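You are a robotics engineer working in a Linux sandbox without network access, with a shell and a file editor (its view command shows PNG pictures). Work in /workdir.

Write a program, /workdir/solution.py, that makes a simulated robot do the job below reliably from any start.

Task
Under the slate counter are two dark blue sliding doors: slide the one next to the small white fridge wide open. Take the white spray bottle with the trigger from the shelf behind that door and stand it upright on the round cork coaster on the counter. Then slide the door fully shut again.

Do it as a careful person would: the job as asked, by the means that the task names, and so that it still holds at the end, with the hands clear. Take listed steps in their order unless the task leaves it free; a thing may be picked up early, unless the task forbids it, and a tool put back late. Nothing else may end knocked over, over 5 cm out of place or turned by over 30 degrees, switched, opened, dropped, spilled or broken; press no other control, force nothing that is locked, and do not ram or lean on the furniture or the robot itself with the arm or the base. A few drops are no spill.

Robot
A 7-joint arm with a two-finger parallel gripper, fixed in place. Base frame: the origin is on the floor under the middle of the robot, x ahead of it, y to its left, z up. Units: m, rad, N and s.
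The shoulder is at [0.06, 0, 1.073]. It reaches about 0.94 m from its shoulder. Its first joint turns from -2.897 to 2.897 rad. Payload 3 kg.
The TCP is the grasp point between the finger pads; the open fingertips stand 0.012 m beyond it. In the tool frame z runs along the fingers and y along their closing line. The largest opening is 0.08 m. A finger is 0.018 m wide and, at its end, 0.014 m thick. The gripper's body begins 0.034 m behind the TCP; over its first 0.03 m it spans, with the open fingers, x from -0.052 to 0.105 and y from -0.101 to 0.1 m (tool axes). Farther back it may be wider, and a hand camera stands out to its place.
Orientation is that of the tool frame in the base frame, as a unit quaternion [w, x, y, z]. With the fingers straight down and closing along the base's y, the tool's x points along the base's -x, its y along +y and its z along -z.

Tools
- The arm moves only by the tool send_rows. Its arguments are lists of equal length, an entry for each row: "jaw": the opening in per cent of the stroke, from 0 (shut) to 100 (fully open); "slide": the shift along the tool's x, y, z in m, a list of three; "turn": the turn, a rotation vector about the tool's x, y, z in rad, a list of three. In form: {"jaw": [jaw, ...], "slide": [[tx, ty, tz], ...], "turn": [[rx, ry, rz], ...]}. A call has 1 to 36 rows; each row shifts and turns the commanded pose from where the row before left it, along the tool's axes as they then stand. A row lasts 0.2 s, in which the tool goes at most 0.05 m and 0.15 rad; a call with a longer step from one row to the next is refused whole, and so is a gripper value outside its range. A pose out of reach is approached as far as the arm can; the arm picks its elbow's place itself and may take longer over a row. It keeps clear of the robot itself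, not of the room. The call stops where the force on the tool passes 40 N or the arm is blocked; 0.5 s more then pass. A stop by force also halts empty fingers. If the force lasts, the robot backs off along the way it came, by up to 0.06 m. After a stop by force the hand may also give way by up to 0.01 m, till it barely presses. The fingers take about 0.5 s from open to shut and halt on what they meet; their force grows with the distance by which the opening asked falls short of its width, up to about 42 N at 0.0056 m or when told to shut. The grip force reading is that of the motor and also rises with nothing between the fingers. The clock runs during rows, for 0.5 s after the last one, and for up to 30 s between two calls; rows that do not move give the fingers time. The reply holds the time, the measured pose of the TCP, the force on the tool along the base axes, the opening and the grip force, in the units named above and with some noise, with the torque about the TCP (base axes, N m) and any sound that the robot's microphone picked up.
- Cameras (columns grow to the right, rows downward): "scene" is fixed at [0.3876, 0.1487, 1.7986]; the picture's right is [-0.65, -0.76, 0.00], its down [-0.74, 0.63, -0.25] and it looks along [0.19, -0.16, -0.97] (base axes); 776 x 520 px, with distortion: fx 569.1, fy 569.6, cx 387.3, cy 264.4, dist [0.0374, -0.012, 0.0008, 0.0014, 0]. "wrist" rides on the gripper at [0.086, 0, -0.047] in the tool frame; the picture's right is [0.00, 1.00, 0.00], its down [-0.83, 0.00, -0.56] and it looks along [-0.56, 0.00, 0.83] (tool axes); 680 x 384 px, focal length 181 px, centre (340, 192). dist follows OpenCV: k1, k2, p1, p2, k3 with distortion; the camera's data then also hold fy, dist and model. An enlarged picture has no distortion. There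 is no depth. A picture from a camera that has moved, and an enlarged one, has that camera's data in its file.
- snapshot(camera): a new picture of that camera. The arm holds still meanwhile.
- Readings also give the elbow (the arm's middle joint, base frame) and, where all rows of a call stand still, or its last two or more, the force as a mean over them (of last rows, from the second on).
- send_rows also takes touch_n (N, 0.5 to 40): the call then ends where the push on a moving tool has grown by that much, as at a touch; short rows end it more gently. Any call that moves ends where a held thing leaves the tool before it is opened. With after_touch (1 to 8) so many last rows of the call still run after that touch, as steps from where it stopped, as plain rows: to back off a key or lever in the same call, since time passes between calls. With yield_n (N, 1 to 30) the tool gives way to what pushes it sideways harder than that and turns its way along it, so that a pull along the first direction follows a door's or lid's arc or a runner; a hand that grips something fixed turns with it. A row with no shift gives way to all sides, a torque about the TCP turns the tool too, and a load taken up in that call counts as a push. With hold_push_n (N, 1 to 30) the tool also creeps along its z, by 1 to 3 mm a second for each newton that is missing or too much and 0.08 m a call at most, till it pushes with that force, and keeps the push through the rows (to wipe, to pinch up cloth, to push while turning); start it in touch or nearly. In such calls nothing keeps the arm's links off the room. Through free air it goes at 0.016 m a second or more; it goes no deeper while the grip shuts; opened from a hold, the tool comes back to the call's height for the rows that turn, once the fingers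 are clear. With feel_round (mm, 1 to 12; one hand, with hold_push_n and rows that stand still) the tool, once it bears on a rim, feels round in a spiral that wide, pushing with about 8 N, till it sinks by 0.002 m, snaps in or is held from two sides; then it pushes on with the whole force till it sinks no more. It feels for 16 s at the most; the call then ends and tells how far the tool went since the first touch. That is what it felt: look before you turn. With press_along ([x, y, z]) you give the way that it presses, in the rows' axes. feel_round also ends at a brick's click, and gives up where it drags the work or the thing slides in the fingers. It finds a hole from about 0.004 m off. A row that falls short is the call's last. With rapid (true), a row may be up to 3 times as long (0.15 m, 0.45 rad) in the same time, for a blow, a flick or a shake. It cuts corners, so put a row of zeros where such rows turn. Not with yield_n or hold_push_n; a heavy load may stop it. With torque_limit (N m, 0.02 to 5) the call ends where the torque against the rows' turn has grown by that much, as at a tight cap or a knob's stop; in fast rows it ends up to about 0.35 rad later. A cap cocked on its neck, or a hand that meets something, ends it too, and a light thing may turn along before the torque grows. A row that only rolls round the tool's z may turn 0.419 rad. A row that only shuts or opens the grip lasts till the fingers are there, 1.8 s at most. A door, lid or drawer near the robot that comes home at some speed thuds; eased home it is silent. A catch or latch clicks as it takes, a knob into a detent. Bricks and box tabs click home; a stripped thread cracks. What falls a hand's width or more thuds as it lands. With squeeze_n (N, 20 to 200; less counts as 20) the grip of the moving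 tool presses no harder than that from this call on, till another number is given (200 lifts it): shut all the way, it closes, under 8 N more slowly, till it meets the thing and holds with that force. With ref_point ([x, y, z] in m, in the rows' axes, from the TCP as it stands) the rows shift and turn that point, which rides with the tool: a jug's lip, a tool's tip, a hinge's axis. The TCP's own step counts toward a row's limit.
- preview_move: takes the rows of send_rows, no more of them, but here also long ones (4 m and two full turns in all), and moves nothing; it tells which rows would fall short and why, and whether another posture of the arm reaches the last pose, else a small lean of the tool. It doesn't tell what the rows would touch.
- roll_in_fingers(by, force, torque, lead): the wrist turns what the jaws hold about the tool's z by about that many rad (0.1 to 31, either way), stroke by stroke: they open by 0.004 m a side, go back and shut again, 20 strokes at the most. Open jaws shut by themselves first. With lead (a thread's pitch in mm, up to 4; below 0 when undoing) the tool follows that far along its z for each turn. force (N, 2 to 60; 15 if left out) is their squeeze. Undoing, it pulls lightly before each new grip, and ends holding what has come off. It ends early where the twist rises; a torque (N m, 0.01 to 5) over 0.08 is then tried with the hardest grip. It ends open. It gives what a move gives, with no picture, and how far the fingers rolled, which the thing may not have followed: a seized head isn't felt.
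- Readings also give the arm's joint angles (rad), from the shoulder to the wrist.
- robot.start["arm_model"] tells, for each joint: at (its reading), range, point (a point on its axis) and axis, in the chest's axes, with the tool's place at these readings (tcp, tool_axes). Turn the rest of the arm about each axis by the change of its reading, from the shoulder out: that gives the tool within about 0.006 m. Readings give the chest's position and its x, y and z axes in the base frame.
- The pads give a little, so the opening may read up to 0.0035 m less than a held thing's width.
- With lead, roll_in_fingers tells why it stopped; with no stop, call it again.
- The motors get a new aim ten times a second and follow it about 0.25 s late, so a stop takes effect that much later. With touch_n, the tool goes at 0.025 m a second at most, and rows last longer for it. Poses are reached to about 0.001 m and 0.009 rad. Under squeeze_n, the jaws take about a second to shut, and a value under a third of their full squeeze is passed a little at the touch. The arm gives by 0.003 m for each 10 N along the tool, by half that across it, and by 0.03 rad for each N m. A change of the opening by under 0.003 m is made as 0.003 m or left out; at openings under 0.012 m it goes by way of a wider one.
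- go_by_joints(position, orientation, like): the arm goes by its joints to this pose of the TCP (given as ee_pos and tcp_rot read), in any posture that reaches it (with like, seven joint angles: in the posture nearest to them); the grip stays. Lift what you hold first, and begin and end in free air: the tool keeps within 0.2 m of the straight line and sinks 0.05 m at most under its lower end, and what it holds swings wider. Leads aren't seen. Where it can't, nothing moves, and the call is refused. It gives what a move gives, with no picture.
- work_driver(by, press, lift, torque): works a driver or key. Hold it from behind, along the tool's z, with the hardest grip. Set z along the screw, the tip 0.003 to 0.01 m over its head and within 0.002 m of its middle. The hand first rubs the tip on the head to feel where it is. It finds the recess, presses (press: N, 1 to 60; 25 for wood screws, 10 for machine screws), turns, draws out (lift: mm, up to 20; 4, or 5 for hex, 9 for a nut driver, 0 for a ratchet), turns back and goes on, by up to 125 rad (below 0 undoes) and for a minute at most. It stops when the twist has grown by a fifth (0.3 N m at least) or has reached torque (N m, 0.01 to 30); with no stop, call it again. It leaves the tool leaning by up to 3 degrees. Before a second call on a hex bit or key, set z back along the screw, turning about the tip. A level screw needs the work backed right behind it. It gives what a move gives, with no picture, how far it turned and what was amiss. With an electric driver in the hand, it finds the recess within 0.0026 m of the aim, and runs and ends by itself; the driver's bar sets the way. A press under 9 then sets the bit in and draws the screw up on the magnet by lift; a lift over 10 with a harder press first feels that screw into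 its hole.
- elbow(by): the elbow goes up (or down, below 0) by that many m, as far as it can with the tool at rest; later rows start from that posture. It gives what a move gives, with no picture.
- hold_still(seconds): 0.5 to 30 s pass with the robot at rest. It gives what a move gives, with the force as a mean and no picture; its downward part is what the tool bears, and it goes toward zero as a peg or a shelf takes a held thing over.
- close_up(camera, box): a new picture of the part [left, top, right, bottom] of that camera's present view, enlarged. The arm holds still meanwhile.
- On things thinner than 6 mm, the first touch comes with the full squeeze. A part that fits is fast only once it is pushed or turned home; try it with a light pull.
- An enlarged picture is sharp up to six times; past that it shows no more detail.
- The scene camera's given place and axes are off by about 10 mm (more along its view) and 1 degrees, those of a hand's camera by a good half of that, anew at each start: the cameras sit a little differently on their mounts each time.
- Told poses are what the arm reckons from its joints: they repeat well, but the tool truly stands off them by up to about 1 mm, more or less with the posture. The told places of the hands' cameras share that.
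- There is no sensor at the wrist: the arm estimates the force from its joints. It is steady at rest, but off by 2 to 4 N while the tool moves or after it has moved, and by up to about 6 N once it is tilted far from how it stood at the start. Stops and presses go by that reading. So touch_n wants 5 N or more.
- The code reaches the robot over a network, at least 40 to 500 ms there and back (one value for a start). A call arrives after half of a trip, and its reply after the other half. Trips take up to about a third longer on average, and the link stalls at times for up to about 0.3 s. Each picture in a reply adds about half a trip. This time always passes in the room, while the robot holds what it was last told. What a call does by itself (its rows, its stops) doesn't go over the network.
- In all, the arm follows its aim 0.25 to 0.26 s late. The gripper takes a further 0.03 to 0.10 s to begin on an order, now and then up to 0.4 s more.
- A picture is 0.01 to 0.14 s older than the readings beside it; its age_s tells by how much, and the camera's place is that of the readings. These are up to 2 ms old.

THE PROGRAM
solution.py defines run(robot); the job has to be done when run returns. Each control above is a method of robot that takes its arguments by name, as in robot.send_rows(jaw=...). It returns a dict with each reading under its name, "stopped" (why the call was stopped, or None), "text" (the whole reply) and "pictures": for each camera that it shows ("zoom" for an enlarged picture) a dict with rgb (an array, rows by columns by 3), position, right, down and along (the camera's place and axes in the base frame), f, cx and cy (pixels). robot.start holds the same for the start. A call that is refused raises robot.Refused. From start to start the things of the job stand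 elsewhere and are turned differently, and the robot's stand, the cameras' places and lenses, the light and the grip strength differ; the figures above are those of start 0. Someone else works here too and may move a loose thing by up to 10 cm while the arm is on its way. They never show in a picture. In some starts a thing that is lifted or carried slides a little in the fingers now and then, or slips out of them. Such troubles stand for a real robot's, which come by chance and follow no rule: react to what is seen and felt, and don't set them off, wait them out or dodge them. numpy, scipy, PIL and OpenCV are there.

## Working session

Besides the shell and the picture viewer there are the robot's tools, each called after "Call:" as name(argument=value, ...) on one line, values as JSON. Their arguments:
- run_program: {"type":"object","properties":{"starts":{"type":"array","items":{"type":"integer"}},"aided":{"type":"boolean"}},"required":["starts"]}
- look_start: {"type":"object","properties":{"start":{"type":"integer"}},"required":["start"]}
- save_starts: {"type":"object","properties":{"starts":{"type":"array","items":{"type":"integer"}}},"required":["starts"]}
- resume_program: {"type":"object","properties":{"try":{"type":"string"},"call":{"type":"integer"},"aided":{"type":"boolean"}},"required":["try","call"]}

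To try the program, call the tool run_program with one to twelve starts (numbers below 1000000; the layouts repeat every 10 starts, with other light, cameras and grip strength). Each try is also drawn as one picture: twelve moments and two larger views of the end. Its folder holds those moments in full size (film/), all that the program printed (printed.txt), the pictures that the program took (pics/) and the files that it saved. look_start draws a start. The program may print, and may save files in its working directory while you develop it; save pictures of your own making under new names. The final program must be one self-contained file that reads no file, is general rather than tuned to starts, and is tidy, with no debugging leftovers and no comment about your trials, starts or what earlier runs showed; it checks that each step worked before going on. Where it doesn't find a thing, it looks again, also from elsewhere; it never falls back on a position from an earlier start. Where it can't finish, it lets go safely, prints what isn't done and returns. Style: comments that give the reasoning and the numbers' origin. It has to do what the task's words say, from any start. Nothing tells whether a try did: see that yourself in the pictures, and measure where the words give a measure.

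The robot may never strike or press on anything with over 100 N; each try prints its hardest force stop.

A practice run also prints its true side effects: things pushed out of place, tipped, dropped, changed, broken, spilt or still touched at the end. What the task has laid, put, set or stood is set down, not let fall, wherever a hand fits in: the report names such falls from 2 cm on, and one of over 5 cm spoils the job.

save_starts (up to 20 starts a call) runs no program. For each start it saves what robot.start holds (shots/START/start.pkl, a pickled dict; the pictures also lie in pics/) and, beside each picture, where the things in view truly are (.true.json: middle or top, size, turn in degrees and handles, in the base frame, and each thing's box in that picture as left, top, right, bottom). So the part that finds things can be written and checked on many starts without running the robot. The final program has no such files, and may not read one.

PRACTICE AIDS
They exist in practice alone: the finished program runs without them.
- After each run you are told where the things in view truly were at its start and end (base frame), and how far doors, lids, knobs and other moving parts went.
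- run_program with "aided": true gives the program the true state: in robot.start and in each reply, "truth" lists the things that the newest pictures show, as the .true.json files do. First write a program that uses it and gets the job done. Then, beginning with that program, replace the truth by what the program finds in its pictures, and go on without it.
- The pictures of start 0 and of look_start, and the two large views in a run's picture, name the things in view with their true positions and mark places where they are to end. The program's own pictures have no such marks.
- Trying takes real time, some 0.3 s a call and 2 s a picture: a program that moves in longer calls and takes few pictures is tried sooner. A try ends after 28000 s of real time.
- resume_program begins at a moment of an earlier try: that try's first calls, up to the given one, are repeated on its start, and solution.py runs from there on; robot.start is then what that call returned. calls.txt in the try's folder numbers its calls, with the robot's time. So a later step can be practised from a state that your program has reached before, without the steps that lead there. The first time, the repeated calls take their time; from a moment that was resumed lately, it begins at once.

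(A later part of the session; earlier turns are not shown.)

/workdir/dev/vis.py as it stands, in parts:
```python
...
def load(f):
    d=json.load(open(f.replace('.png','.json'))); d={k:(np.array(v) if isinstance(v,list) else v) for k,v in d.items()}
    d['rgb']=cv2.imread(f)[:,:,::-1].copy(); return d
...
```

View /workdir/dev/m.png

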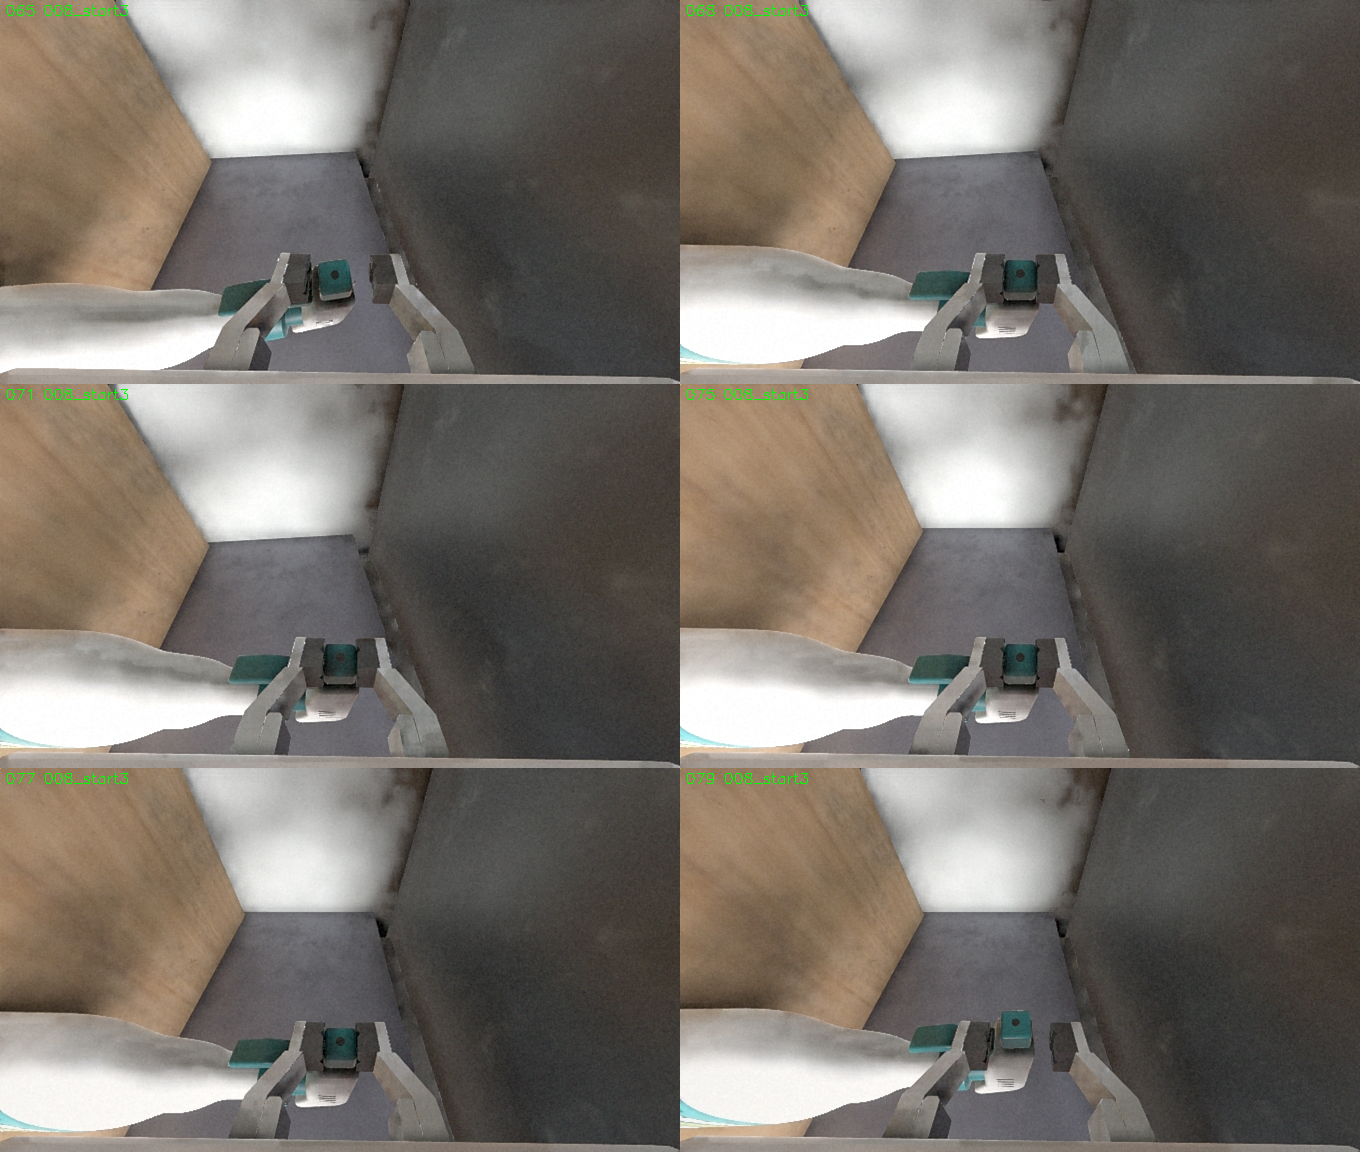

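```bash
cd /workdir; for s in 1 2 5; do grep -v "^ *$" runs/006_start$s/printed.txt | grep -E "^(move|grip)" | tail -n 9 | cut -c1-175; echo; done; python3 - <<'EOF'
import pickle
o,y,s,L=pickle.load(open('/workdir/runs/006_start5/log.pkl','rb'))
for t,r,*_ in L:
    if r['stopped']: print(r['text'])
o,y,s,L=pickle.load(open('/workdir/runs/008_start3/log.pkl','rb'))
for t,r,*_ in L:
    if r['stopped']: print(r['stopped'])
EOF
```

```text
grip 29.6 [-8.300e-03 -2.000e-04  5.999e-01] F [-1.8 -2.5 -0.8] gap 0.012 q [0.209, 1.356, -0.293, 1.709, 2.503, 1.583, 0.283] clear 0.079  
move 30.9 [-0.0083  0.049   0.6   ] F [-2.  -9.3  0.4] gap 0.012 q [0.253, 1.311, -0.251, 1.829, 2.541, 1.609, 0.206] clear 0.079  
move 34.3 [-0.0083  0.25    0.6001] F [-2.3 -7.9 -0.2] gap 0.012 q [0.183, 1.248, 0.101, 2.121, 2.588, 1.623, -0.201] clear 0.080  
move 37.7 [-0.0081  0.4507  0.6   ] F [-0.6 -7.7 -0.3] gap 0.012 q [0.136, 1.464, 0.447, 2.159, 2.651, 1.66, -0.611] clear 0.033  
move 39.3 [-0.0081  0.5209  0.6001] F [-0.4 -7.6 -2.1] gap 0.012 q [0.218, 1.552, 0.529, 2.117, 2.716, 1.702, -0.696] clear 0.013  
move 41.1 [-0.0081  0.5396  0.6   ] F [-1.1 -4.2 -1. ] gap 0.012 q [0.239, 1.581, 0.553, 2.098, 2.724, 1.71, -0.721] clear 0.019 stopped in row 6: the force on the tool change
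grip 42.5 [-0.0083  0.5397  0.6013] F [-0.2 -2.3 -0.7] gap 0.0221 q [0.239, 1.578, 0.555, 2.101, 2.726, 1.71, -0.721] clear 0.019  
move 43.3 [-0.0226  0.5399  0.6014] F [-0.8 -2.2 -0.9] gap 0.0221 q [0.232, 1.583, 0.543, 2.133, 2.712, 1.742, -0.728] clear 0.006  
grip 44.9 [-0.0229  0.53    0.6014] F [ -6.9 -24.9   3.4] gap 0.0766 q [0.223, 1.573, 0.529, 2.142, 2.705, 1.744, -0.717] clear 0.001  

grip 17.9 [-7.500e-03  1.000e-04  5.998e-01] F [-1.8 -1.3 -3.1] gap 0.0121 q [0.405, 1.555, -0.531, 2.107, -2.243, 1.285, 0.712] clear 0.078  
move 19.3 [-0.0076  0.0474  0.5997] F [ 0.4 -6.3 -3. ] gap 0.0121 q [0.438, 1.497, -0.508, 2.082, -2.203, 1.244, 0.621] clear 0.079  
move 22.8 [-0.0074  0.2502  0.5999] F [ 1.4 -5.5 -3.4] gap 0.0121 q [0.499, 1.377, -0.412, 1.827, -2.002, 1.129, 0.204] clear 0.079  
move 26.2 [-0.0075  0.4497  0.5999] F [ 2.1 -6.5 -2.8] gap 0.0121 q [0.459, 1.497, -0.295, 1.279, -1.784, 1.1, -0.279] clear 0.079  
move 27.9 [-0.0076  0.5198  0.6   ] F [ 6.2 -5.7 -3.4] gap 0.0121 q [0.414, 1.658, -0.243, 0.911, -1.703, 1.108, -0.513] clear 0.079  
move 29.5 [-0.0075  0.5353  0.6003] F [ 2.1  2.  -3.2] gap 0.0121 q [0.384, 1.721, -0.202, 0.778, -1.716, 1.124, -0.583] clear 0.079 stopped in row 5: the force on the tool ch
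grip 31.0 [-0.0075  0.5349  0.5998] F [-0.4 -1.1 -2.4] gap 0.022 q [0.384, 1.723, -0.202, 0.778, -1.716, 1.124, -0.583] clear 0.080  
move 32.2 [-0.0973  0.5351  0.6014] F [-0.9  0.6 -3.1] gap 0.022 q [0.545, 1.557, -0.169, 1.105, -1.677, 1.234, -0.45] clear 0.148  
grip 34.1 [-0.0977  0.5346  0.6004] F [-2.   0.8 -2.9] gap 0.08 q [0.545, 1.559, -0.168, 1.101, -1.674, 1.234, -0.454] clear 0.147  

grip 29.5 [-8.000e-03 -4.000e-04  6.006e-01] F [-2.9  3.6 -2.8] gap 0.012 q [-0.89, 1.415, 0.342, 1.524, 2.293, 1.087, -0.072] clear 0.078  
move 31.1 [-0.0083  0.0448  0.6005] F [-1.3 -6.6 -1.1] gap 0.012 q [-0.864, 1.403, 0.365, 1.604, 2.358, 1.126, -0.155] clear 0.079  
move 34.7 [-0.008   0.25    0.6005] F [-0.9 -8.5  0.7] gap 0.012 q [-0.744, 1.475, 0.531, 1.792, 2.588, 1.264, -0.501] clear 0.079  
move 38.2 [-0.008   0.4509  0.6005] F [ 2.7 -9.  -2.9] gap 0.012 q [-0.496, 1.663, 0.709, 1.71, 2.772, 1.386, -0.745] clear 0.079  
move 39.9 [-0.0077  0.5195  0.6004] F [ 2.6 -9.4 -0.8] gap 0.012 q [-0.361, 1.723, 0.763, 1.616, 2.84, 1.408, -0.789] clear 0.080  
move 41.6 [-0.0079  0.535   0.6006] F [  4.6 -10.2  -8. ] gap 0.012 q [-0.321, 1.728, 0.77, 1.59, 2.862, 1.415, -0.789] clear 0.079  
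grip 43.6 [-0.0079  0.5349  0.6006] F [-1.6 -2.2 -2.1] gap 0.0221 q [-0.321, 1.73, 0.77, 1.59, 2.861, 1.415, -0.791] clear 0.080  
move 45.0 [-0.1017  0.5389  0.6027] F [-1.5  0.1 -1.1] gap 0.0221 q [-0.389, 1.716, 0.717, 1.876, 2.805, 1.632, -0.827] clear 0.144  
grip 47.0 [-0.102   0.5393  0.6025] F [-1.7  0.  -1.1] gap 0.0798 q [-0.393, 1.716, 0.719, 1.876, 2.805, 1.628, -0.822] clear 0.143  

stopped in row 12: the force on the tool changed by as much as was asked; the commanded pose now lies on the row's line, as far along as the tool got
stopped in row 11: the arm was blocked; the commanded pose is now the measured one
stopped in row 6: the force on the tool changed by as much as was asked; the commanded pose now lies on the row's line, as far along as the tool got
```

```bash
cd /workdir/dev; cat > data.py <<'EOF'
import pickle, numpy as np, cv2, glob
from scipy.spatial.transform import Rotation
def load(run):
    o,y,s,L=pickle.load(open(f'/workdir/runs/{run}/log.pkl','rb')); pics=[]
    for t,r,p,q,gap in L:
        for k,c in r.get('pictures',{}).items():
            c=dict(c); c['kind']=k; c['tcp']=np.array(p); c['axes']=Rotation.from_quat(np.roll(q,-1)).as_matrix(); c['gap']=gap; c['truth']=r.get('truth'); pics.append(c)
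    return np.array(o),y,s,pics
EOF
python3 -c "
from data import *
o=[];w=[]
for i in (1,2,3,5,7,9):
    O,y,s,pics=load(f'006_start{i}')
    z=[c for c in pics if c['kind']=='zoom'][0]; o.append((255*(z['rgb']/255.)**.8).astype(np.uint8))
    print(i,z['f'],z['cx'],z['cy'],[np.round((c['position']-c['tcp'])@c['axes'],4) for c in pics if c['kind']=='wrist'][:2],np.round(z['along']@z['axes'],4),np.round(z['right']@z['axes'],4))
cv2.imwrite('m.png',np.vstack([np.hstack(o[i:i+2]) for i in (0,2,4)])[:,:,::-1])
"
```

```text
1 439.4 340.0 -43.6 [array([ 0.0852, -0.0015, -0.047 ]), array([ 0.0853,  0.0009, -0.0466])] [-0.5645 -0.      0.8255] [7.e-04 1.e+00 5.e-04]
2 439.4 340.0 -43.6 [array([ 0.0869,  0.0012, -0.0477]), array([ 0.0851, -0.0007, -0.0483])] [-0.5625  0.0015  0.8268] [-8.0e-04  1.0e+00 -2.3e-03]
3 439.4 340.0 -43.6 [array([ 0.0874, -0.    , -0.0473]), array([ 0.086 ,  0.0004, -0.0481])] [-0.5613  0.001   0.8276] [-0.0012  1.     -0.0021]
5 439.4 340.0 -43.6 [array([ 0.0857, -0.0006, -0.0461]), array([ 0.0849,  0.0013, -0.0472])] [-0.562   0.0025  0.8271] [-3.0e-04  1.0e+00 -3.2e-03]
7 439.4 340.0 -43.6 [array([ 0.0872, -0.0003, -0.0473]), array([ 0.0854,  0.0007, -0.0487])] [-0.5632  0.0028  0.8263] [-1.0e-04  1.0e+00 -3.3e-03]
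9 439.4 340.0 -43.6 [array([ 0.0862, -0.0017, -0.0469]), array([ 0.0851,  0.0018, -0.0474])] [-0.5621  0.0034  0.8271] [ 6.0e-04  1.0e+00 -3.7e-03]
```

View /workdir/dev/m.png

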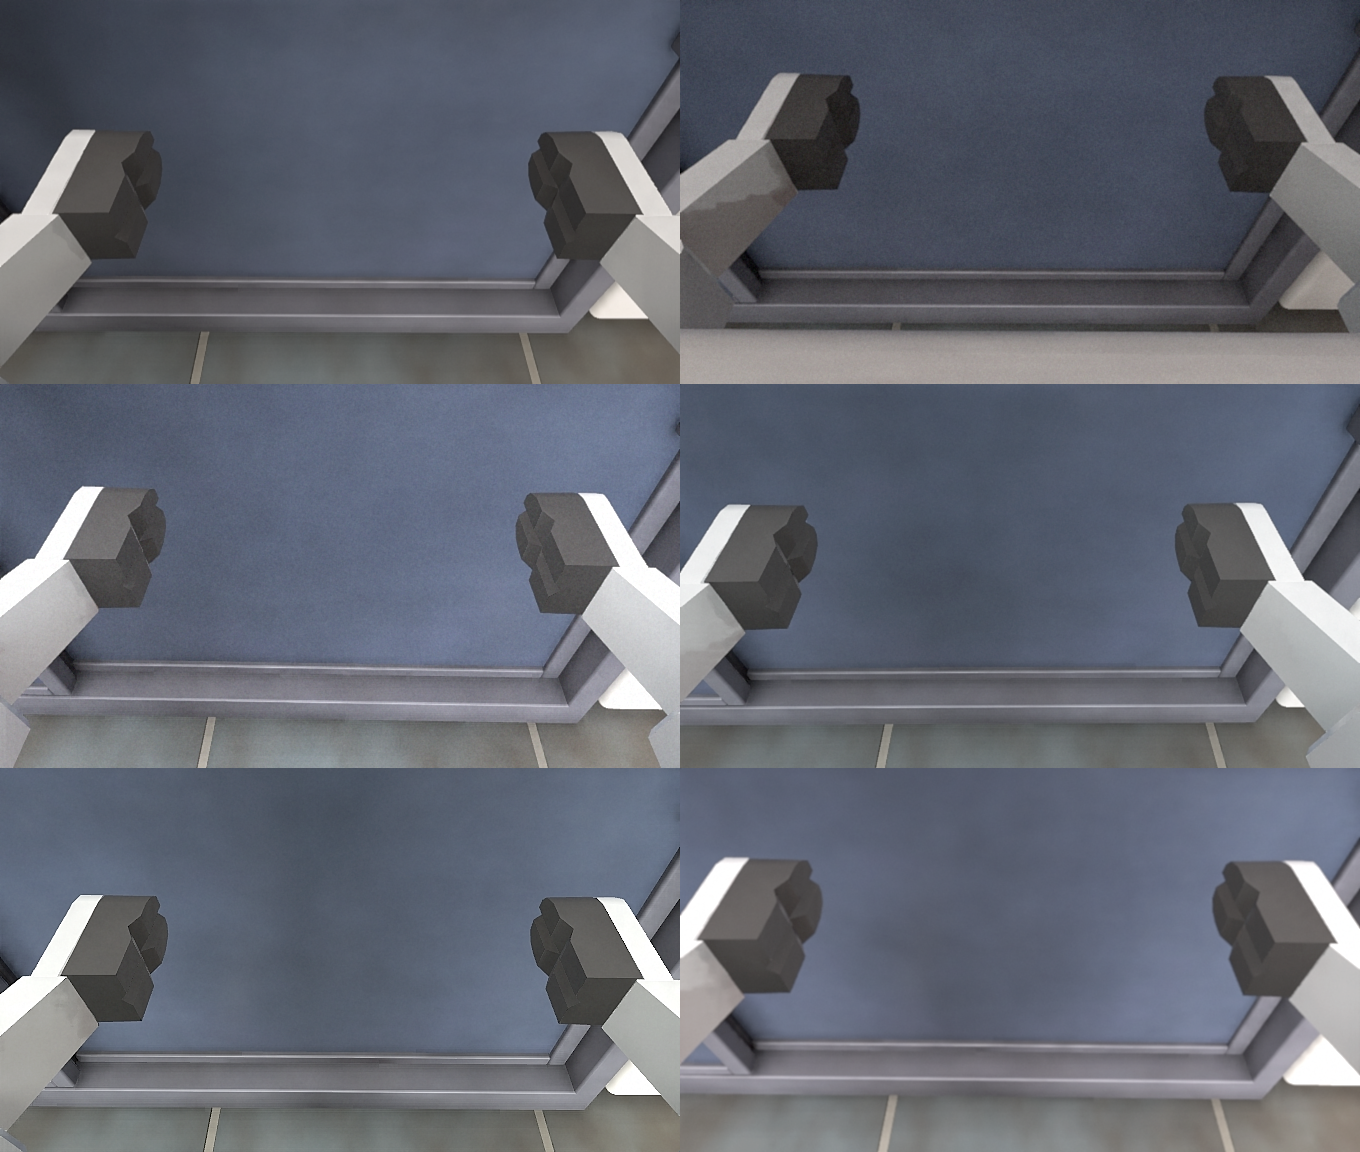

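```bash
cd /workdir; ls; ls dev runs shots | head -80; cat dev/part_arm.py
```

```text
dev
pics
runs
shots
solution.py
start0
dev:
an1.py
an2.py
arm.py
data.py
explore_lib.py
kin.py
m.png
mont.py
part_arm.py
part_bot.py
sc_a.png
sc_b.png
t1.py
t2.py
t3.py
t4.py
vis.py
wr.png

runs:
002_start2
003_start0
004_start0
005_start0
006_start1
006_start2
006_start3
006_start4
006_start5
006_start6
006_start7
006_start8
006_start9
007_start3
008_start3

shots:
0
1
10
11
12
13
14
15
16
17
18
19
2
3
4
5
6
7
8
9
import numpy as np
import cv2
from scipy.spatial.transform import Rotation

deg = np.radians
IN, LEFT, UP = np.eye(3)


def rz(a):
    a = np.asarray(a, float)
    c, s, o = np.cos(a), np.sin(a), np.zeros_like(a)
    return np.stack([c, -s, o, s, c, o, o, o, o + 1], -1).reshape(a.shape + (3, 3))


def ry(a):
    a = np.asarray(a, float)
    c, s, o = np.cos(a), np.sin(a), np.zeros_like(a)
    return np.stack([c, o, s, o, o + 1, o, -s, o, c], -1).reshape(a.shape + (3, 3))


def wrap(a):
    return (a + np.pi) % (2 * np.pi) - np.pi


def hand(yaw=0.0, pitch=0.0, roll=0.0):
    """Tool axes: level and facing the counter with the camera on top, then turned left, dipped and rolled."""
    return rz(yaw) @ ry(pitch + np.pi / 2) @ rz(roll + np.pi)


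def box(u0, u1, v0, v1, z0, z1):
    return np.array([[u0, v0, z0], [u1, v1, z1]], float)


def box_distance(points, boxes):
    d = np.maximum(boxes[:, 0] - points[..., None, :], points[..., None, :] - boxes[:, 1])
    return (np.linalg.norm(np.maximum(d, 0), axis=-1) + np.minimum(d.max(-1), 0)).min(-1)


ROOM = np.array([
    box(-0.025, 1, -2, 2, 0.87, 0.91),      # counter slab
    box(-0.02, 0.04, -2, 2, 0.825, 0.9),    # rail under it
    box(-0.025, 1, -2, -0.032, 0, 0.9),     # fridge and frame post
    box(-0.08, 0, -0.68, -0.55, 0.3, 0.9),  # fridge handle
    box(-0.02, 1, 0.53, 2, 0, 0.9),         # other door
    box(0.30, 1, -2, 2, 0.9, 1.25),         # things along the wall
    box(0.23, 1, 0.47, 2, 0.9, 1.2),        # dish soap
    box(0.15, 1, -2, 0.08, 0.9, 1.25),      # big basket
    box(0.55, 1, -2, 2, 0, 3),              # wall
    box(-3, 1, -2, -1.0, 0, 3),             # stove
    box(-1.1, -0.58, 0.66, 1.15, 0, 0.95),  # chair
])
DOORWAY = box(-0.02, 1, -0.05, 0.6, 0, 0.9)
STAND = np.array([box(-0.21, 0.17, -0.15, 0.22, 0.69, 0.745), box(-0.08, 0.08, -0.05, 0.11, 0, 0.7),
                  box(-0.2, -0.14, 0.14, 0.2, 0.7, 2.5), box(-0.04, 0.14, -0.08, 0.08, 0.7, 1.14)])


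class Arm:
    UPPER = np.array([0.0825, 0, 0.316])
    FORE = np.array([-0.0825, 0, 0.384])
    TOOL = np.array([-0.088, 0, 0.207])
    # (link, centre in the link's axes, radius)
    BALLS = [(0, [-0.07, 0, -0.11], 0.065), (0, [0, -0.055, 0], 0.068), (0, [0, 0, 0], 0.068), (0, [0, 0.055, 0], 0.068),
             (1, [-0.07, 0, 0.09], 0.062), (2, [0, 0, -0.22], 0.06), (2, [0, 0.04, -0.17], 0.048),
             (2, [0, 0.07, -0.115], 0.04), (2, [0, 0.082, -0.06], 0.046),
             (2, [0, 0.075, 0], 0.057), (2, [0, 0.035, 0], 0.057), (2, [0, -0.008, 0], 0.055),
             (3, [-0.088, 0, -0.04], 0.048), (3, [-0.088, 0, 0.01], 0.05), (3, [-0.088, 0, 0.06], 0.05),
             (4, [0.04, -0.045, -0.125], 0.036),
             (4, [0, -0.072, -0.067], 0.038), (4, [0, -0.025, -0.067], 0.038),
             (4, [0, 0.025, -0.067], 0.038), (4, [0, 0.072, -0.067], 0.038),
             (4, [0.088, 0, -0.066], 0.024), (4, [0, 0.045, -0.01], 0.024), (4, [0, -0.045, -0.01], 0.024)]
    LINKS = 16

    def __init__(self, start):
        self.lo, self.hi = np.array(start["arm_model"]["range"]).T
        self.shoulder = np.array(start["chest position"]) + start["arm_model"]["point"][0]
        self.place(np.zeros(3), 0.0)
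        self.room = np.vstack([ROOM, [DOORWAY]])
        self.load = []

    def place(self, origin, yaw):
        self.origin, self.yaw, self.axes = np.array(origin, float), yaw, rz(yaw)

    def to_base(self, p):
        return p @ self.axes.T + self.origin

    def to_room(self, p):
        return (p - self.origin) @ self.axes

    def frames(self, q):
        q = np.asarray(q, float)
        r3 = rz(q[..., 0] - self.yaw) @ ry(q[..., 1]) @ rz(q[..., 2])
        r4 = r3 @ ry(q[..., 3])
        r5 = r4 @ rz(q[..., 4])
        r6 = r5 @ ry(q[..., 5])
        elbow = self.to_room(self.shoulder) + r3 @ self.UPPER
        wrist = elbow + r4 @ self.FORE
        return (elbow, r3), (elbow, r4), (wrist, r5), (wrist, r6), (wrist + r6 @ self.TOOL, r6 @ rz(q[..., 6]))

    def postures(self, p, axes, step=0.04):
        q7 = np.arange(self.lo[6], self.hi[6], step)
        r6 = axes @ rz(-q7)
        reach = p - r6 @ self.TOOL - self.to_room(self.shoulder)
        a, b = np.linalg.norm(self.UPPER), np.linalg.norm(self.FORE)
        crank = np.arctan2(self.UPPER[0], self.UPPER[2]) - np.arctan2(self.FORE[0], self.FORE[2])
        with np.errstate(invalid="ignore"):
            q4 = crank + np.arccos(((reach ** 2).sum(1) - a * a - b * b) / (2 * a * b))
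            d4 = ry(-q4) @ self.UPPER + self.FORE
            d6 = np.einsum("nji,nj->ni", r6, reach)
            spread = np.arccos(d4[:, 2] / np.hypot(d6[:, 0], d6[:, 2]))
        found = []
        for side in (1, -1):
            q6 = wrap(side * spread - np.arctan2(d6[:, 0], d6[:, 2]))
            d5 = np.einsum("nij,nj->ni", ry(q6), d6)
            q5 = wrap(np.arctan2(0, d4[:, 0]) - np.arctan2(d5[:, 1], d5[:, 0]))
            r3 = rz(self.yaw) @ r6 @ ry(-q6) @ rz(-q5) @ ry(-q4)
            for s in (1, -1):
                found.append(np.stack([np.arctan2(s * r3[:, 1, 2], s * r3[:, 0, 2]),
                                       s * np.arccos(np.clip(r3[:, 2, 2], -1, 1)),
                                       np.arctan2(s * r3[:, 2, 1], -s * r3[:, 2, 0]), q4, q5, q6, q7], 1))
        q = np.vstack(found)
        return q[self.slack(q) > 0.02]

    def slack(self, q):
        return np.minimum(q - self.lo, self.hi - q).min(-1)

    def clearance(self, q, links_only=False):
        frames = self.frames(q)
        balls = self.BALLS[:self.LINKS] if links_only else self.BALLS + self.load
        centres = np.stack([frames[k][0] + frames[k][1] @ np.array(c, float) for k, c, _ in balls], -2)
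        radii = np.array([r for _, _, r in balls])
        room = (box_distance(centres, self.room) - radii).min(-1)
        own = (box_distance(self.to_base(centres[..., 1:, :]), STAND) - radii[1:]).min(-1)
        return np.minimum(room, own + 0.02)

    def track(self, poses, start=None):
        """Per posture at the first pose: how many poses it can follow, and its worst margin on the way."""
        sets = []
        for p, axes in poses:
            q = self.postures(p, axes)
            margin = np.minimum(self.slack(q), 5 * self.clearance(q, True)) if len(q) else np.zeros(0)
            if not (margin > 0.03).any():
                break
            sets.append((q[margin > 0.03], margin[margin > 0.03]))
        if not sets:
            return np.zeros((0, 7)), np.zeros(0)
        later, score = sets[-1][0], np.minimum(sets[-1][1], 0.9)
        for q, margin in sets[-2::-1]:
            near = np.abs(q[:, None] - later[None]).max(-1) < 0.3
            ahead = np.where(near, score, -1).max(1)
            steps = np.floor(ahead)
            score = steps + 1 + np.minimum(np.where(ahead < 0, 0.9, ahead - steps), margin)
            later = q
        return later, score + 1

    def free(self, a, b, margin, rule=None):
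        q = np.linspace(a, b, 2 + int(np.abs(b - a).max() / 0.04))
        need = np.minimum(margin, np.minimum(self.clearance(a) + 0.15 * np.abs(q - a).max(1),
                                             self.clearance(b) + 0.15 * np.abs(q - b).max(1)) - 0.003)
        return (self.clearance(q) >= need).all() and (rule is None or rule(q).all())

    def route(self, a, b, margin=0.05, rule=None, pool=None):
        """Joint waypoints from a to b (RRT-connect, then short cuts), or None."""
        if self.free(a, b, margin, rule):
            return [a, b]
        rng = np.random.default_rng(0)
        trees = [[(a, None)], [(b, None)]]
        for k in range(1500):
            aim = rng.uniform(self.lo + 0.1, self.hi - 0.1) if pool is None else pool[rng.integers(len(pool))]
            ends = []
            for tree, stride in ((trees[k % 2], 0.8), (trees[1 - k % 2], 99)):
                i = int(np.argmin([np.linalg.norm(q - aim) for q, _ in tree]))
                q = tree[i][0]
                aim = q + (aim - q) * min(1, stride / (np.linalg.norm(aim - q) + 1e-9))
                if self.clearance(aim) < margin or not self.free(q, aim, margin, rule):
                    break
                tree.append((aim, i))
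                ends.append(tree)
            if len(ends) == 2:
                halves = []
                for tree in trees:
                    i, half = len(tree) - 1, []
                    while i is not None:
                        half.append(tree[i][0])
                        i = tree[i][1]
                    halves.append(half)
                path = halves[0][::-1] + halves[1][1:]
                for _ in range(60):
                    if len(path) < 3:
                        break
                    i, j = sorted(rng.choice(len(path) - 1, 2, replace=False))
                    x, y = (path[n] + rng.uniform() * (path[n + 1] - path[n]) for n in (i, j))
                    if min(self.clearance(x), self.clearance(y)) >= margin and self.free(x, y, margin, rule):
                        path[i + 1:j + 1] = [x, y]
                short, i = [path[0]], 0
                while i < len(path) - 1:
                    i = next(j for j in range(len(path) - 1, i, -1)
                             if j == i + 1 or self.free(path[i], path[j], margin, rule))
                    short.append(path[i])
                return short
        return None
```

```bash
cd /workdir; cat dev/part_bot.py dev/t4.py dev/vis.py dev/data.py dev/kin.py dev/mont.py
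```

```text
class Bot:
    def __init__(self, robot):
        self.robot, self.now, self.arm = robot, robot.start, Arm(robot.start)
        self.jaw = 100.0 * min(1, robot.start["finger_gap"] / 0.08)
        self.log = []

    def note(self, r, tag):
        if "ee_pos" in r:
            self.now = r
            say(tag, r["time"], np.round(self.pose()[0], 4), "F", np.round(np.array(r["contact_force"]) @ self.arm.axes, 1), "gap", r["finger_gap"], "q", r["joint angles"], "clear %.3f" % self.arm.clearance(self.q(), True), r["stopped"] or "", [l for l in r["text"].split("\n") if "sound" in l or "hear" in l] or "")
        self.log.append((tag, r, self.now["ee_pos"], self.now["tcp_rot"], self.now["finger_gap"]))
        return r

    def q(self):
        return np.array(self.now["joint angles"])

    def pose(self):
        w, x, y, z = self.now["tcp_rot"]
        return self.arm.to_room(np.array(self.now["ee_pos"])), self.arm.axes.T @ Rotation.from_quat([x, y, z, w]).as_matrix()

    def move(self, p, axes=None, jaw=None, step=0.03, **options):
        p0, axes0 = self.pose()
        if jaw is not None:
            self.jaw = jaw
        turn = np.zeros(3) if axes is None else Rotation.from_matrix(axes0.T @ axes).as_rotvec()
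        n = max(1, int(np.ceil(max(np.linalg.norm(p - p0) / step, np.linalg.norm(turn) / 0.1))))
        slides = [((p - p0) / n @ axes0 @ Rotation.from_rotvec(turn * i / n).as_matrix()).tolist() for i in range(n)]
        for i in range(0, n, 36):
            rows = slides[i:i + 36]
            r = self.note(self.robot.send_rows(jaw=[self.jaw] * len(rows), slide=rows, turn=[(turn / n).tolist()] * len(rows), **options), "move")
            if r["stopped"]:
                break
        return r

    def grip(self, gap, **options):
        self.jaw = 100 * gap / 0.08
        return self.note(self.robot.send_rows(jaw=[self.jaw] * 3, slide=[[0, 0, 0]] * 3, turn=[[0, 0, 0]] * 3, **options), "grip")

    def follow(self, path):
        for a, b in zip(path, path[1:]):
            for q in np.linspace(a, b, 1 + int(np.ceil(np.abs(b - a).max() / 0.9)))[1:]:
                p, axes = self.arm.frames(q)[-1]
                x, y, z, w = Rotation.from_matrix(self.arm.axes @ axes).as_quat()
                self.note(self.robot.go_by_joints(position=self.arm.to_base(p).tolist(), orientation=[w, x, y, z], like=q.tolist()), "joints")
                say("    off", np.round(self.q() - q, 2))

    def reach(self, poses):
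        q, score = self.arm.track(poses)
        steps = np.floor(score)
        merit = steps + np.minimum(score - steps, 0.25) - 0.01 * np.linalg.norm(q - self.q(), axis=1)
        i = np.argmax(merit)
        say("reach", len(poses), score[i], np.round(q[i], 2))
        path = self.arm.route(self.q(), q[i])
        say("path", len(path))
        self.follow(path)

    def snap(self, camera="wrist"):
        return self.note(self.robot.snapshot(camera=camera), "snap")

    def zoom(self, b, camera="wrist"):
        return self.note(self.robot.close_up(camera=camera, box=[int(x) for x in b]), "zoom")

    def save(self):
        import pickle
        pickle.dump((self.arm.origin, self.arm.yaw, self.robot.start, self.log), open("log.pkl", "wb"))


def aided_place(bot):
    for t in bot.robot.start["truth"]:
        if "sliding door" in t["name"]:
            v = np.array(t["axis"]) / np.linalg.norm(t["axis"])
            bot.arm.place((np.array(t["handles"][0]) - t["now"] * v) * [1, 1, 0], np.arctan2(-v[0], v[1]))


def say(*a):
    with open("trace.txt", "a") as f:
        print(*a, file=f)


def resumed(robot, origin, yaw):
    robot.start.setdefault("arm_model", {"range": [[-2.86234, 2.86234], [-1.72788, 1.72788], [-2.86234, 2.86234], [0.10472, 3.03687], [-2.86234, 2.86234], [-0.57596, 3.12414], [-3.64774, 2.07694]], "point": [[0.06, 0, 0]]})
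    b = Bot(robot); b.arm.place(origin, yaw); b.arm.room = ROOM
    np.set_printoptions(precision=4, suppress=True, linewidth=200)
    return b


P = lambda u, v, z=0.6: np.array([u, v, z])


def bt(b, r):
    for t in r["truth"]:
        if t["name"] == "desengordurante bottle":
            say("BOTTLE", b.arm.to_room(np.array(t["centre"])), t["yaw"], t["tilt"], t["foot_top_z"])
        if "trigger" in t["name"]:
            say("TRIGGER", t["now"])


def run(robot):
    b = resumed(robot, [0.688, -0.368, 0], 0)
    try:
        b.move(P(-0.08, 0.25, 0.66), hand(0, 0))
        b.move(P(-0.08, 0.25, 0.66), hand(0, 0, deg(-90)))
        b.move(P(0.07, 0.25, 0.70), hand(0, deg(0), deg(-90)))
        b.move(P(0.07, 0.25, 0.75), touch_n=5, step=0.002)
        b.move(P(0.07, 0.25, 0.68))
        b.move(P(0.03, 0.23, 0.67), hand(deg(-15), deg(-10), deg(-90)))
        b.grip(0.032)
        R = hand(deg(-15), deg(-10), deg(-90))
        g = P(0.208, 0.132 + 0.0555, 0.701)
        poses = [(g - d * R[:, 2], R) for d in (0.1, 0.08, 0.06, 0.04, 0.02, 0)]
        q, score = b.arm.track(poses); i = np.argmax(score); say(score[i], q[i])
        b.follow(b.arm.route(b.q(), q[i], 0.01))
        b.snap()
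        for d in (0.05, 0.025, 0):
            b.move(g - d * R[:, 2], R, touch_n=6, step=0.005); b.snap()
        b.grip(0); bt(b, b.snap())
        b.note(robot.hold_still(seconds=0.6), "still")
        b.move(b.pose()[0] + [-0.003, 0, 0.008], step=0.002); bt(b, b.snap())
        b.note(robot.hold_still(seconds=0.6), "still"); say(b.now["torque"])
        b.move(b.pose()[0] + [-0.06, 0, 0.0], hand(deg(-15), 0, deg(-90)), step=0.005); bt(b, b.snap())
        b.move(b.pose()[0] + [0, 0, -0.01], step=0.002, touch_n=5); bt(b, b.snap())
        b.grip(0.032); bt(b, b.snap())
    finally:
        b.save()
import numpy as np, cv2, json, pickle
def load(f):
    d=json.load(open(f.replace('.png','.json'))); d={k:(np.array(v) if isinstance(v,list) else v) for k,v in d.items()}
    d['rgb']=cv2.imread(f)[:,:,::-1].copy(); return d
def project(c,P):
    d=np.asarray(P)-c['position']; z=d@c['along']; zz=np.maximum(z,1e-6)
    x=d@c['right']/zz; y=d@c['down']/zz
    if 'dist' in c:
        k1,k2,p1,p2,k3=c['dist']; r=x*x+y*y; g=1+k1*r+k2*r*r+k3*r**3
        x,y=x*g+2*p1*x*y+p2*(r+2*x*x), y*g+p1*(r+2*y*y)+2*p2*x*y
    return np.stack([c['cx']+c['f']*x,c['cy']+c.get('fy',c['f'])*y],-1)
def ray(c,u,v):
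    d=c['along']+c['right']*(u-c['cx'])/c['f']+c['down']*(v-c['cy'])/c['f']; return d/np.linalg.norm(d)
def rect(c,o,a,b,A,B):
    P=o+A[None,:,None]*a+B[:,None,None]*b
    uv=project(c,P).astype(np.float32)
    return cv2.remap(c['rgb'],uv[...,0],uv[...,1],cv2.INTER_LINEAR)
def tri(obs):
    M=np.zeros((3,3));b=np.zeros(3)
    for c,u,v in obs:
        d=ray(c,u,v); Q=np.eye(3)-np.outer(d,d); M+=Q;b+=Q@c['position']
    p=np.linalg.solve(M,b)
    return p,[np.round(project(c,p)-[u,v],1) for c,u,v in obs]
import pickle, numpy as np, cv2, glob
from scipy.spatial.transform import Rotation
def load(run):
    o,y,s,L=pickle.load(open(f'/workdir/runs/{run}/log.pkl','rb')); pics=[]
    for t,r,p,q,gap in L:
        for k,c in r.get('pictures',{}).items():
            c=dict(c); c['kind']=k; c['tcp']=np.array(p); c['axes']=Rotation.from_quat(np.roll(q,-1)).as_matrix(); c['gap']=gap; c['truth']=r.get('truth'); pics.append(c)
    return np.array(o),y,s,pics
import numpy as np, pickle, json
from scipy.spatial.transform import Rotation as Rot
class Arm:
    def __init__(s, start):
        m=start['arm_model']
        s.at=np.array(m['at']); s.lo,s.hi=np.array(m['range']).T
        c=np.array(start['chest position'])
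        s.p=np.array(m['point'])+c; s.a=np.array(m['axis']); s.a/=np.linalg.norm(s.a,axis=1)[:,None]
        s.tcp=np.array(m['tcp'])+c; s.R=np.array(m['tool_axes']).T
    def fk(s,q):
        R=np.eye(3); t=np.zeros(3); P=[];A=[]
        for i in range(7):
            p=R@s.p[i]+t; a=R@s.a[i]; P.append(p);A.append(a)
            x,y,z=a; K=np.array([[0,-z,y],[z,0,-x],[-y,x,0]]); d=q[i]-s.at[i]
            Ri=np.eye(3)+np.sin(d)*K+(1-np.cos(d))*K@K
            R=Ri@R; t=Ri@(t-p)+p
        return R@s.tcp+t, R@s.R, np.array(P), np.array(A)
    def ik(s,p,R,q0,it=100,margin=0.05):
        q=np.array(q0,float)
        for k in range(it):
            t,Rt,P,A=s.fk(q)
            e=np.r_[p-t,0.3*Rot.from_matrix(R@Rt.T).as_rotvec()]
            if np.linalg.norm(e)<2e-4: return q,True
            J=np.vstack([np.cross(A,t-P).T,0.3*A.T])
            free=np.ones(7)
            for _ in range(3):
                Jf=J*free
                dq=Jf.T@np.linalg.solve(Jf@Jf.T+1e-4*np.eye(6),e)
                bad=((q<=s.lo+margin+1e-9)&(dq<0))|((q>=s.hi-margin-1e-9)&(dq>0))
                if not bad.any(): break
                free[bad]=0
            dq*=min(1,0.3/np.abs(dq).max())
            q=np.clip(q+dq,s.lo+margin,s.hi-margin)
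        return q,False
def tool(yaw,pitch,roll):
    # z points along heading yaw, pitched down; roll 0 = camera on top
    z=np.array([np.cos(yaw)*np.cos(pitch),np.sin(yaw)*np.cos(pitch),-np.sin(pitch)])
    x=np.array([np.cos(yaw)*np.sin(pitch),np.sin(yaw)*np.sin(pitch),np.cos(pitch)])
    R=np.column_stack([x,np.cross(z,x),z])
    return R@Rot.from_rotvec([0,0,roll]).as_matrix()
def start(i): return pickle.load(open(f'/workdir/shots/{i}/start.pkl','rb'))
def layout(i):
    for c in('scene','wrist'):
        for t in json.load(open(f'/workdir/shots/{i}/pics/000_{c}.true.json'))['things']:
            if 'door' in t['name']:
                v=np.array(t['axis']); v/=np.linalg.norm(v)
                return np.array(t['handles'][0]),np.arctan2(-v[0],v[1])
import sys,cv2,numpy as np,glob
out=sys.argv[1]; cols=int(sys.argv[2]); g=float(sys.argv[3]); fs=sys.argv[4:]
ims=[]
for f in fs:
    a=cv2.imread(f); a=(255*(a/255.)**g).astype(np.uint8)
    if 'wrist' in f: a=a[::-1,::-1].copy() if False else a
    cv2.putText(a,f.split('/')[-1][:3]+' '+(f.split('/')[-3] if f.count('/')>1 else ''),(5,15),0,.5,(0,255,0),1); ims.append(a)
H=max(a.shape[0] for a in ims);W=max(a.shape[1] for a in ims)
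rows=-(-len(ims)//cols); M=np.zeros((rows*H,cols*W,3),np.uint8)
for i,a in enumerate(ims): M[i//cols*H:i//cols*H+a.shape[0],i%cols*W:i%cols*W+a.shape[1]]=a
cv2.imwrite(out,M)
```

```bash
cd /workdir; python3 dev/mont.py dev/m.png 3 0.8 shots/{0,1,2,3,4,5}/pics/000_scene.png; python3 dev/mont.py dev/sc_b.png 3 0.8 shots/{6,7,8,9,11,12}/pics/000_scene.png; python3 dev/mont.py dev/wr.png 3 0.8 shots/{0,1,2,3,4,5,6,7,8,9,11,12}/pics/000_wrist.png; ls runs/005_start0 runs/005_start0/pics; cat runs/005_start0/calls.txt | cut -c1-150 | head -60
```

```text
runs/005_start0:
calls.txt
film
film.png
log.pkl
pics
printed.txt
solution.py

runs/005_start0/pics:
000_scene.json
000_scene.png
000_wrist.json
000_wrist.png
008_wrist.json
008_wrist.png
011_wrist.json
011_wrist.png
013_wrist.json
013_wrist.png
015_wrist.json
015_wrist.png
025_wrist.json
025_wrist.png
029_wrist.json
029_wrist.png
032_wrist.json
032_wrist.png
035_wrist.json
035_wrist.png
037_wrist.json
037_wrist.png
039_wrist.json
039_wrist.png
040_scene.json
040_scene.png
1 1.4 s send_rows
2 3.3 s go_by_joints
3 5.1 s go_by_joints
4 7.1 s go_by_joints
5 8.2 s go_by_joints
6 9.9 s go_by_joints
7 10.0 s snapshot
8 11.3 s send_rows
9 11.5 s snapshot
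10 13.7 s send_rows
11 13.9 s snapshot
12 15.2 s send_rows
13 15.4 s snapshot
14 16.3 s send_rows
15 17.8 s send_rows
16 19.2 s send_rows
17 22.7 s send_rows
18 26.1 s send_rows
19 27.8 s send_rows
20 29.8 s send_rows
21 30.0 s snapshot
22 31.5 s send_rows
23 32.9 s send_rows
24 33.1 s snapshot
25 34.8 s send_rows
26 36.3 s go_by_joints
27 36.5 s snapshot
28 38.5 s go_by_joints
29 38.7 s snapshot
30 40.2 s go_by_joints
31 40.4 s snapshot
32 42.5 s go_by_joints
33 42.7 s snapshot
34 42.9 s snapshot
```

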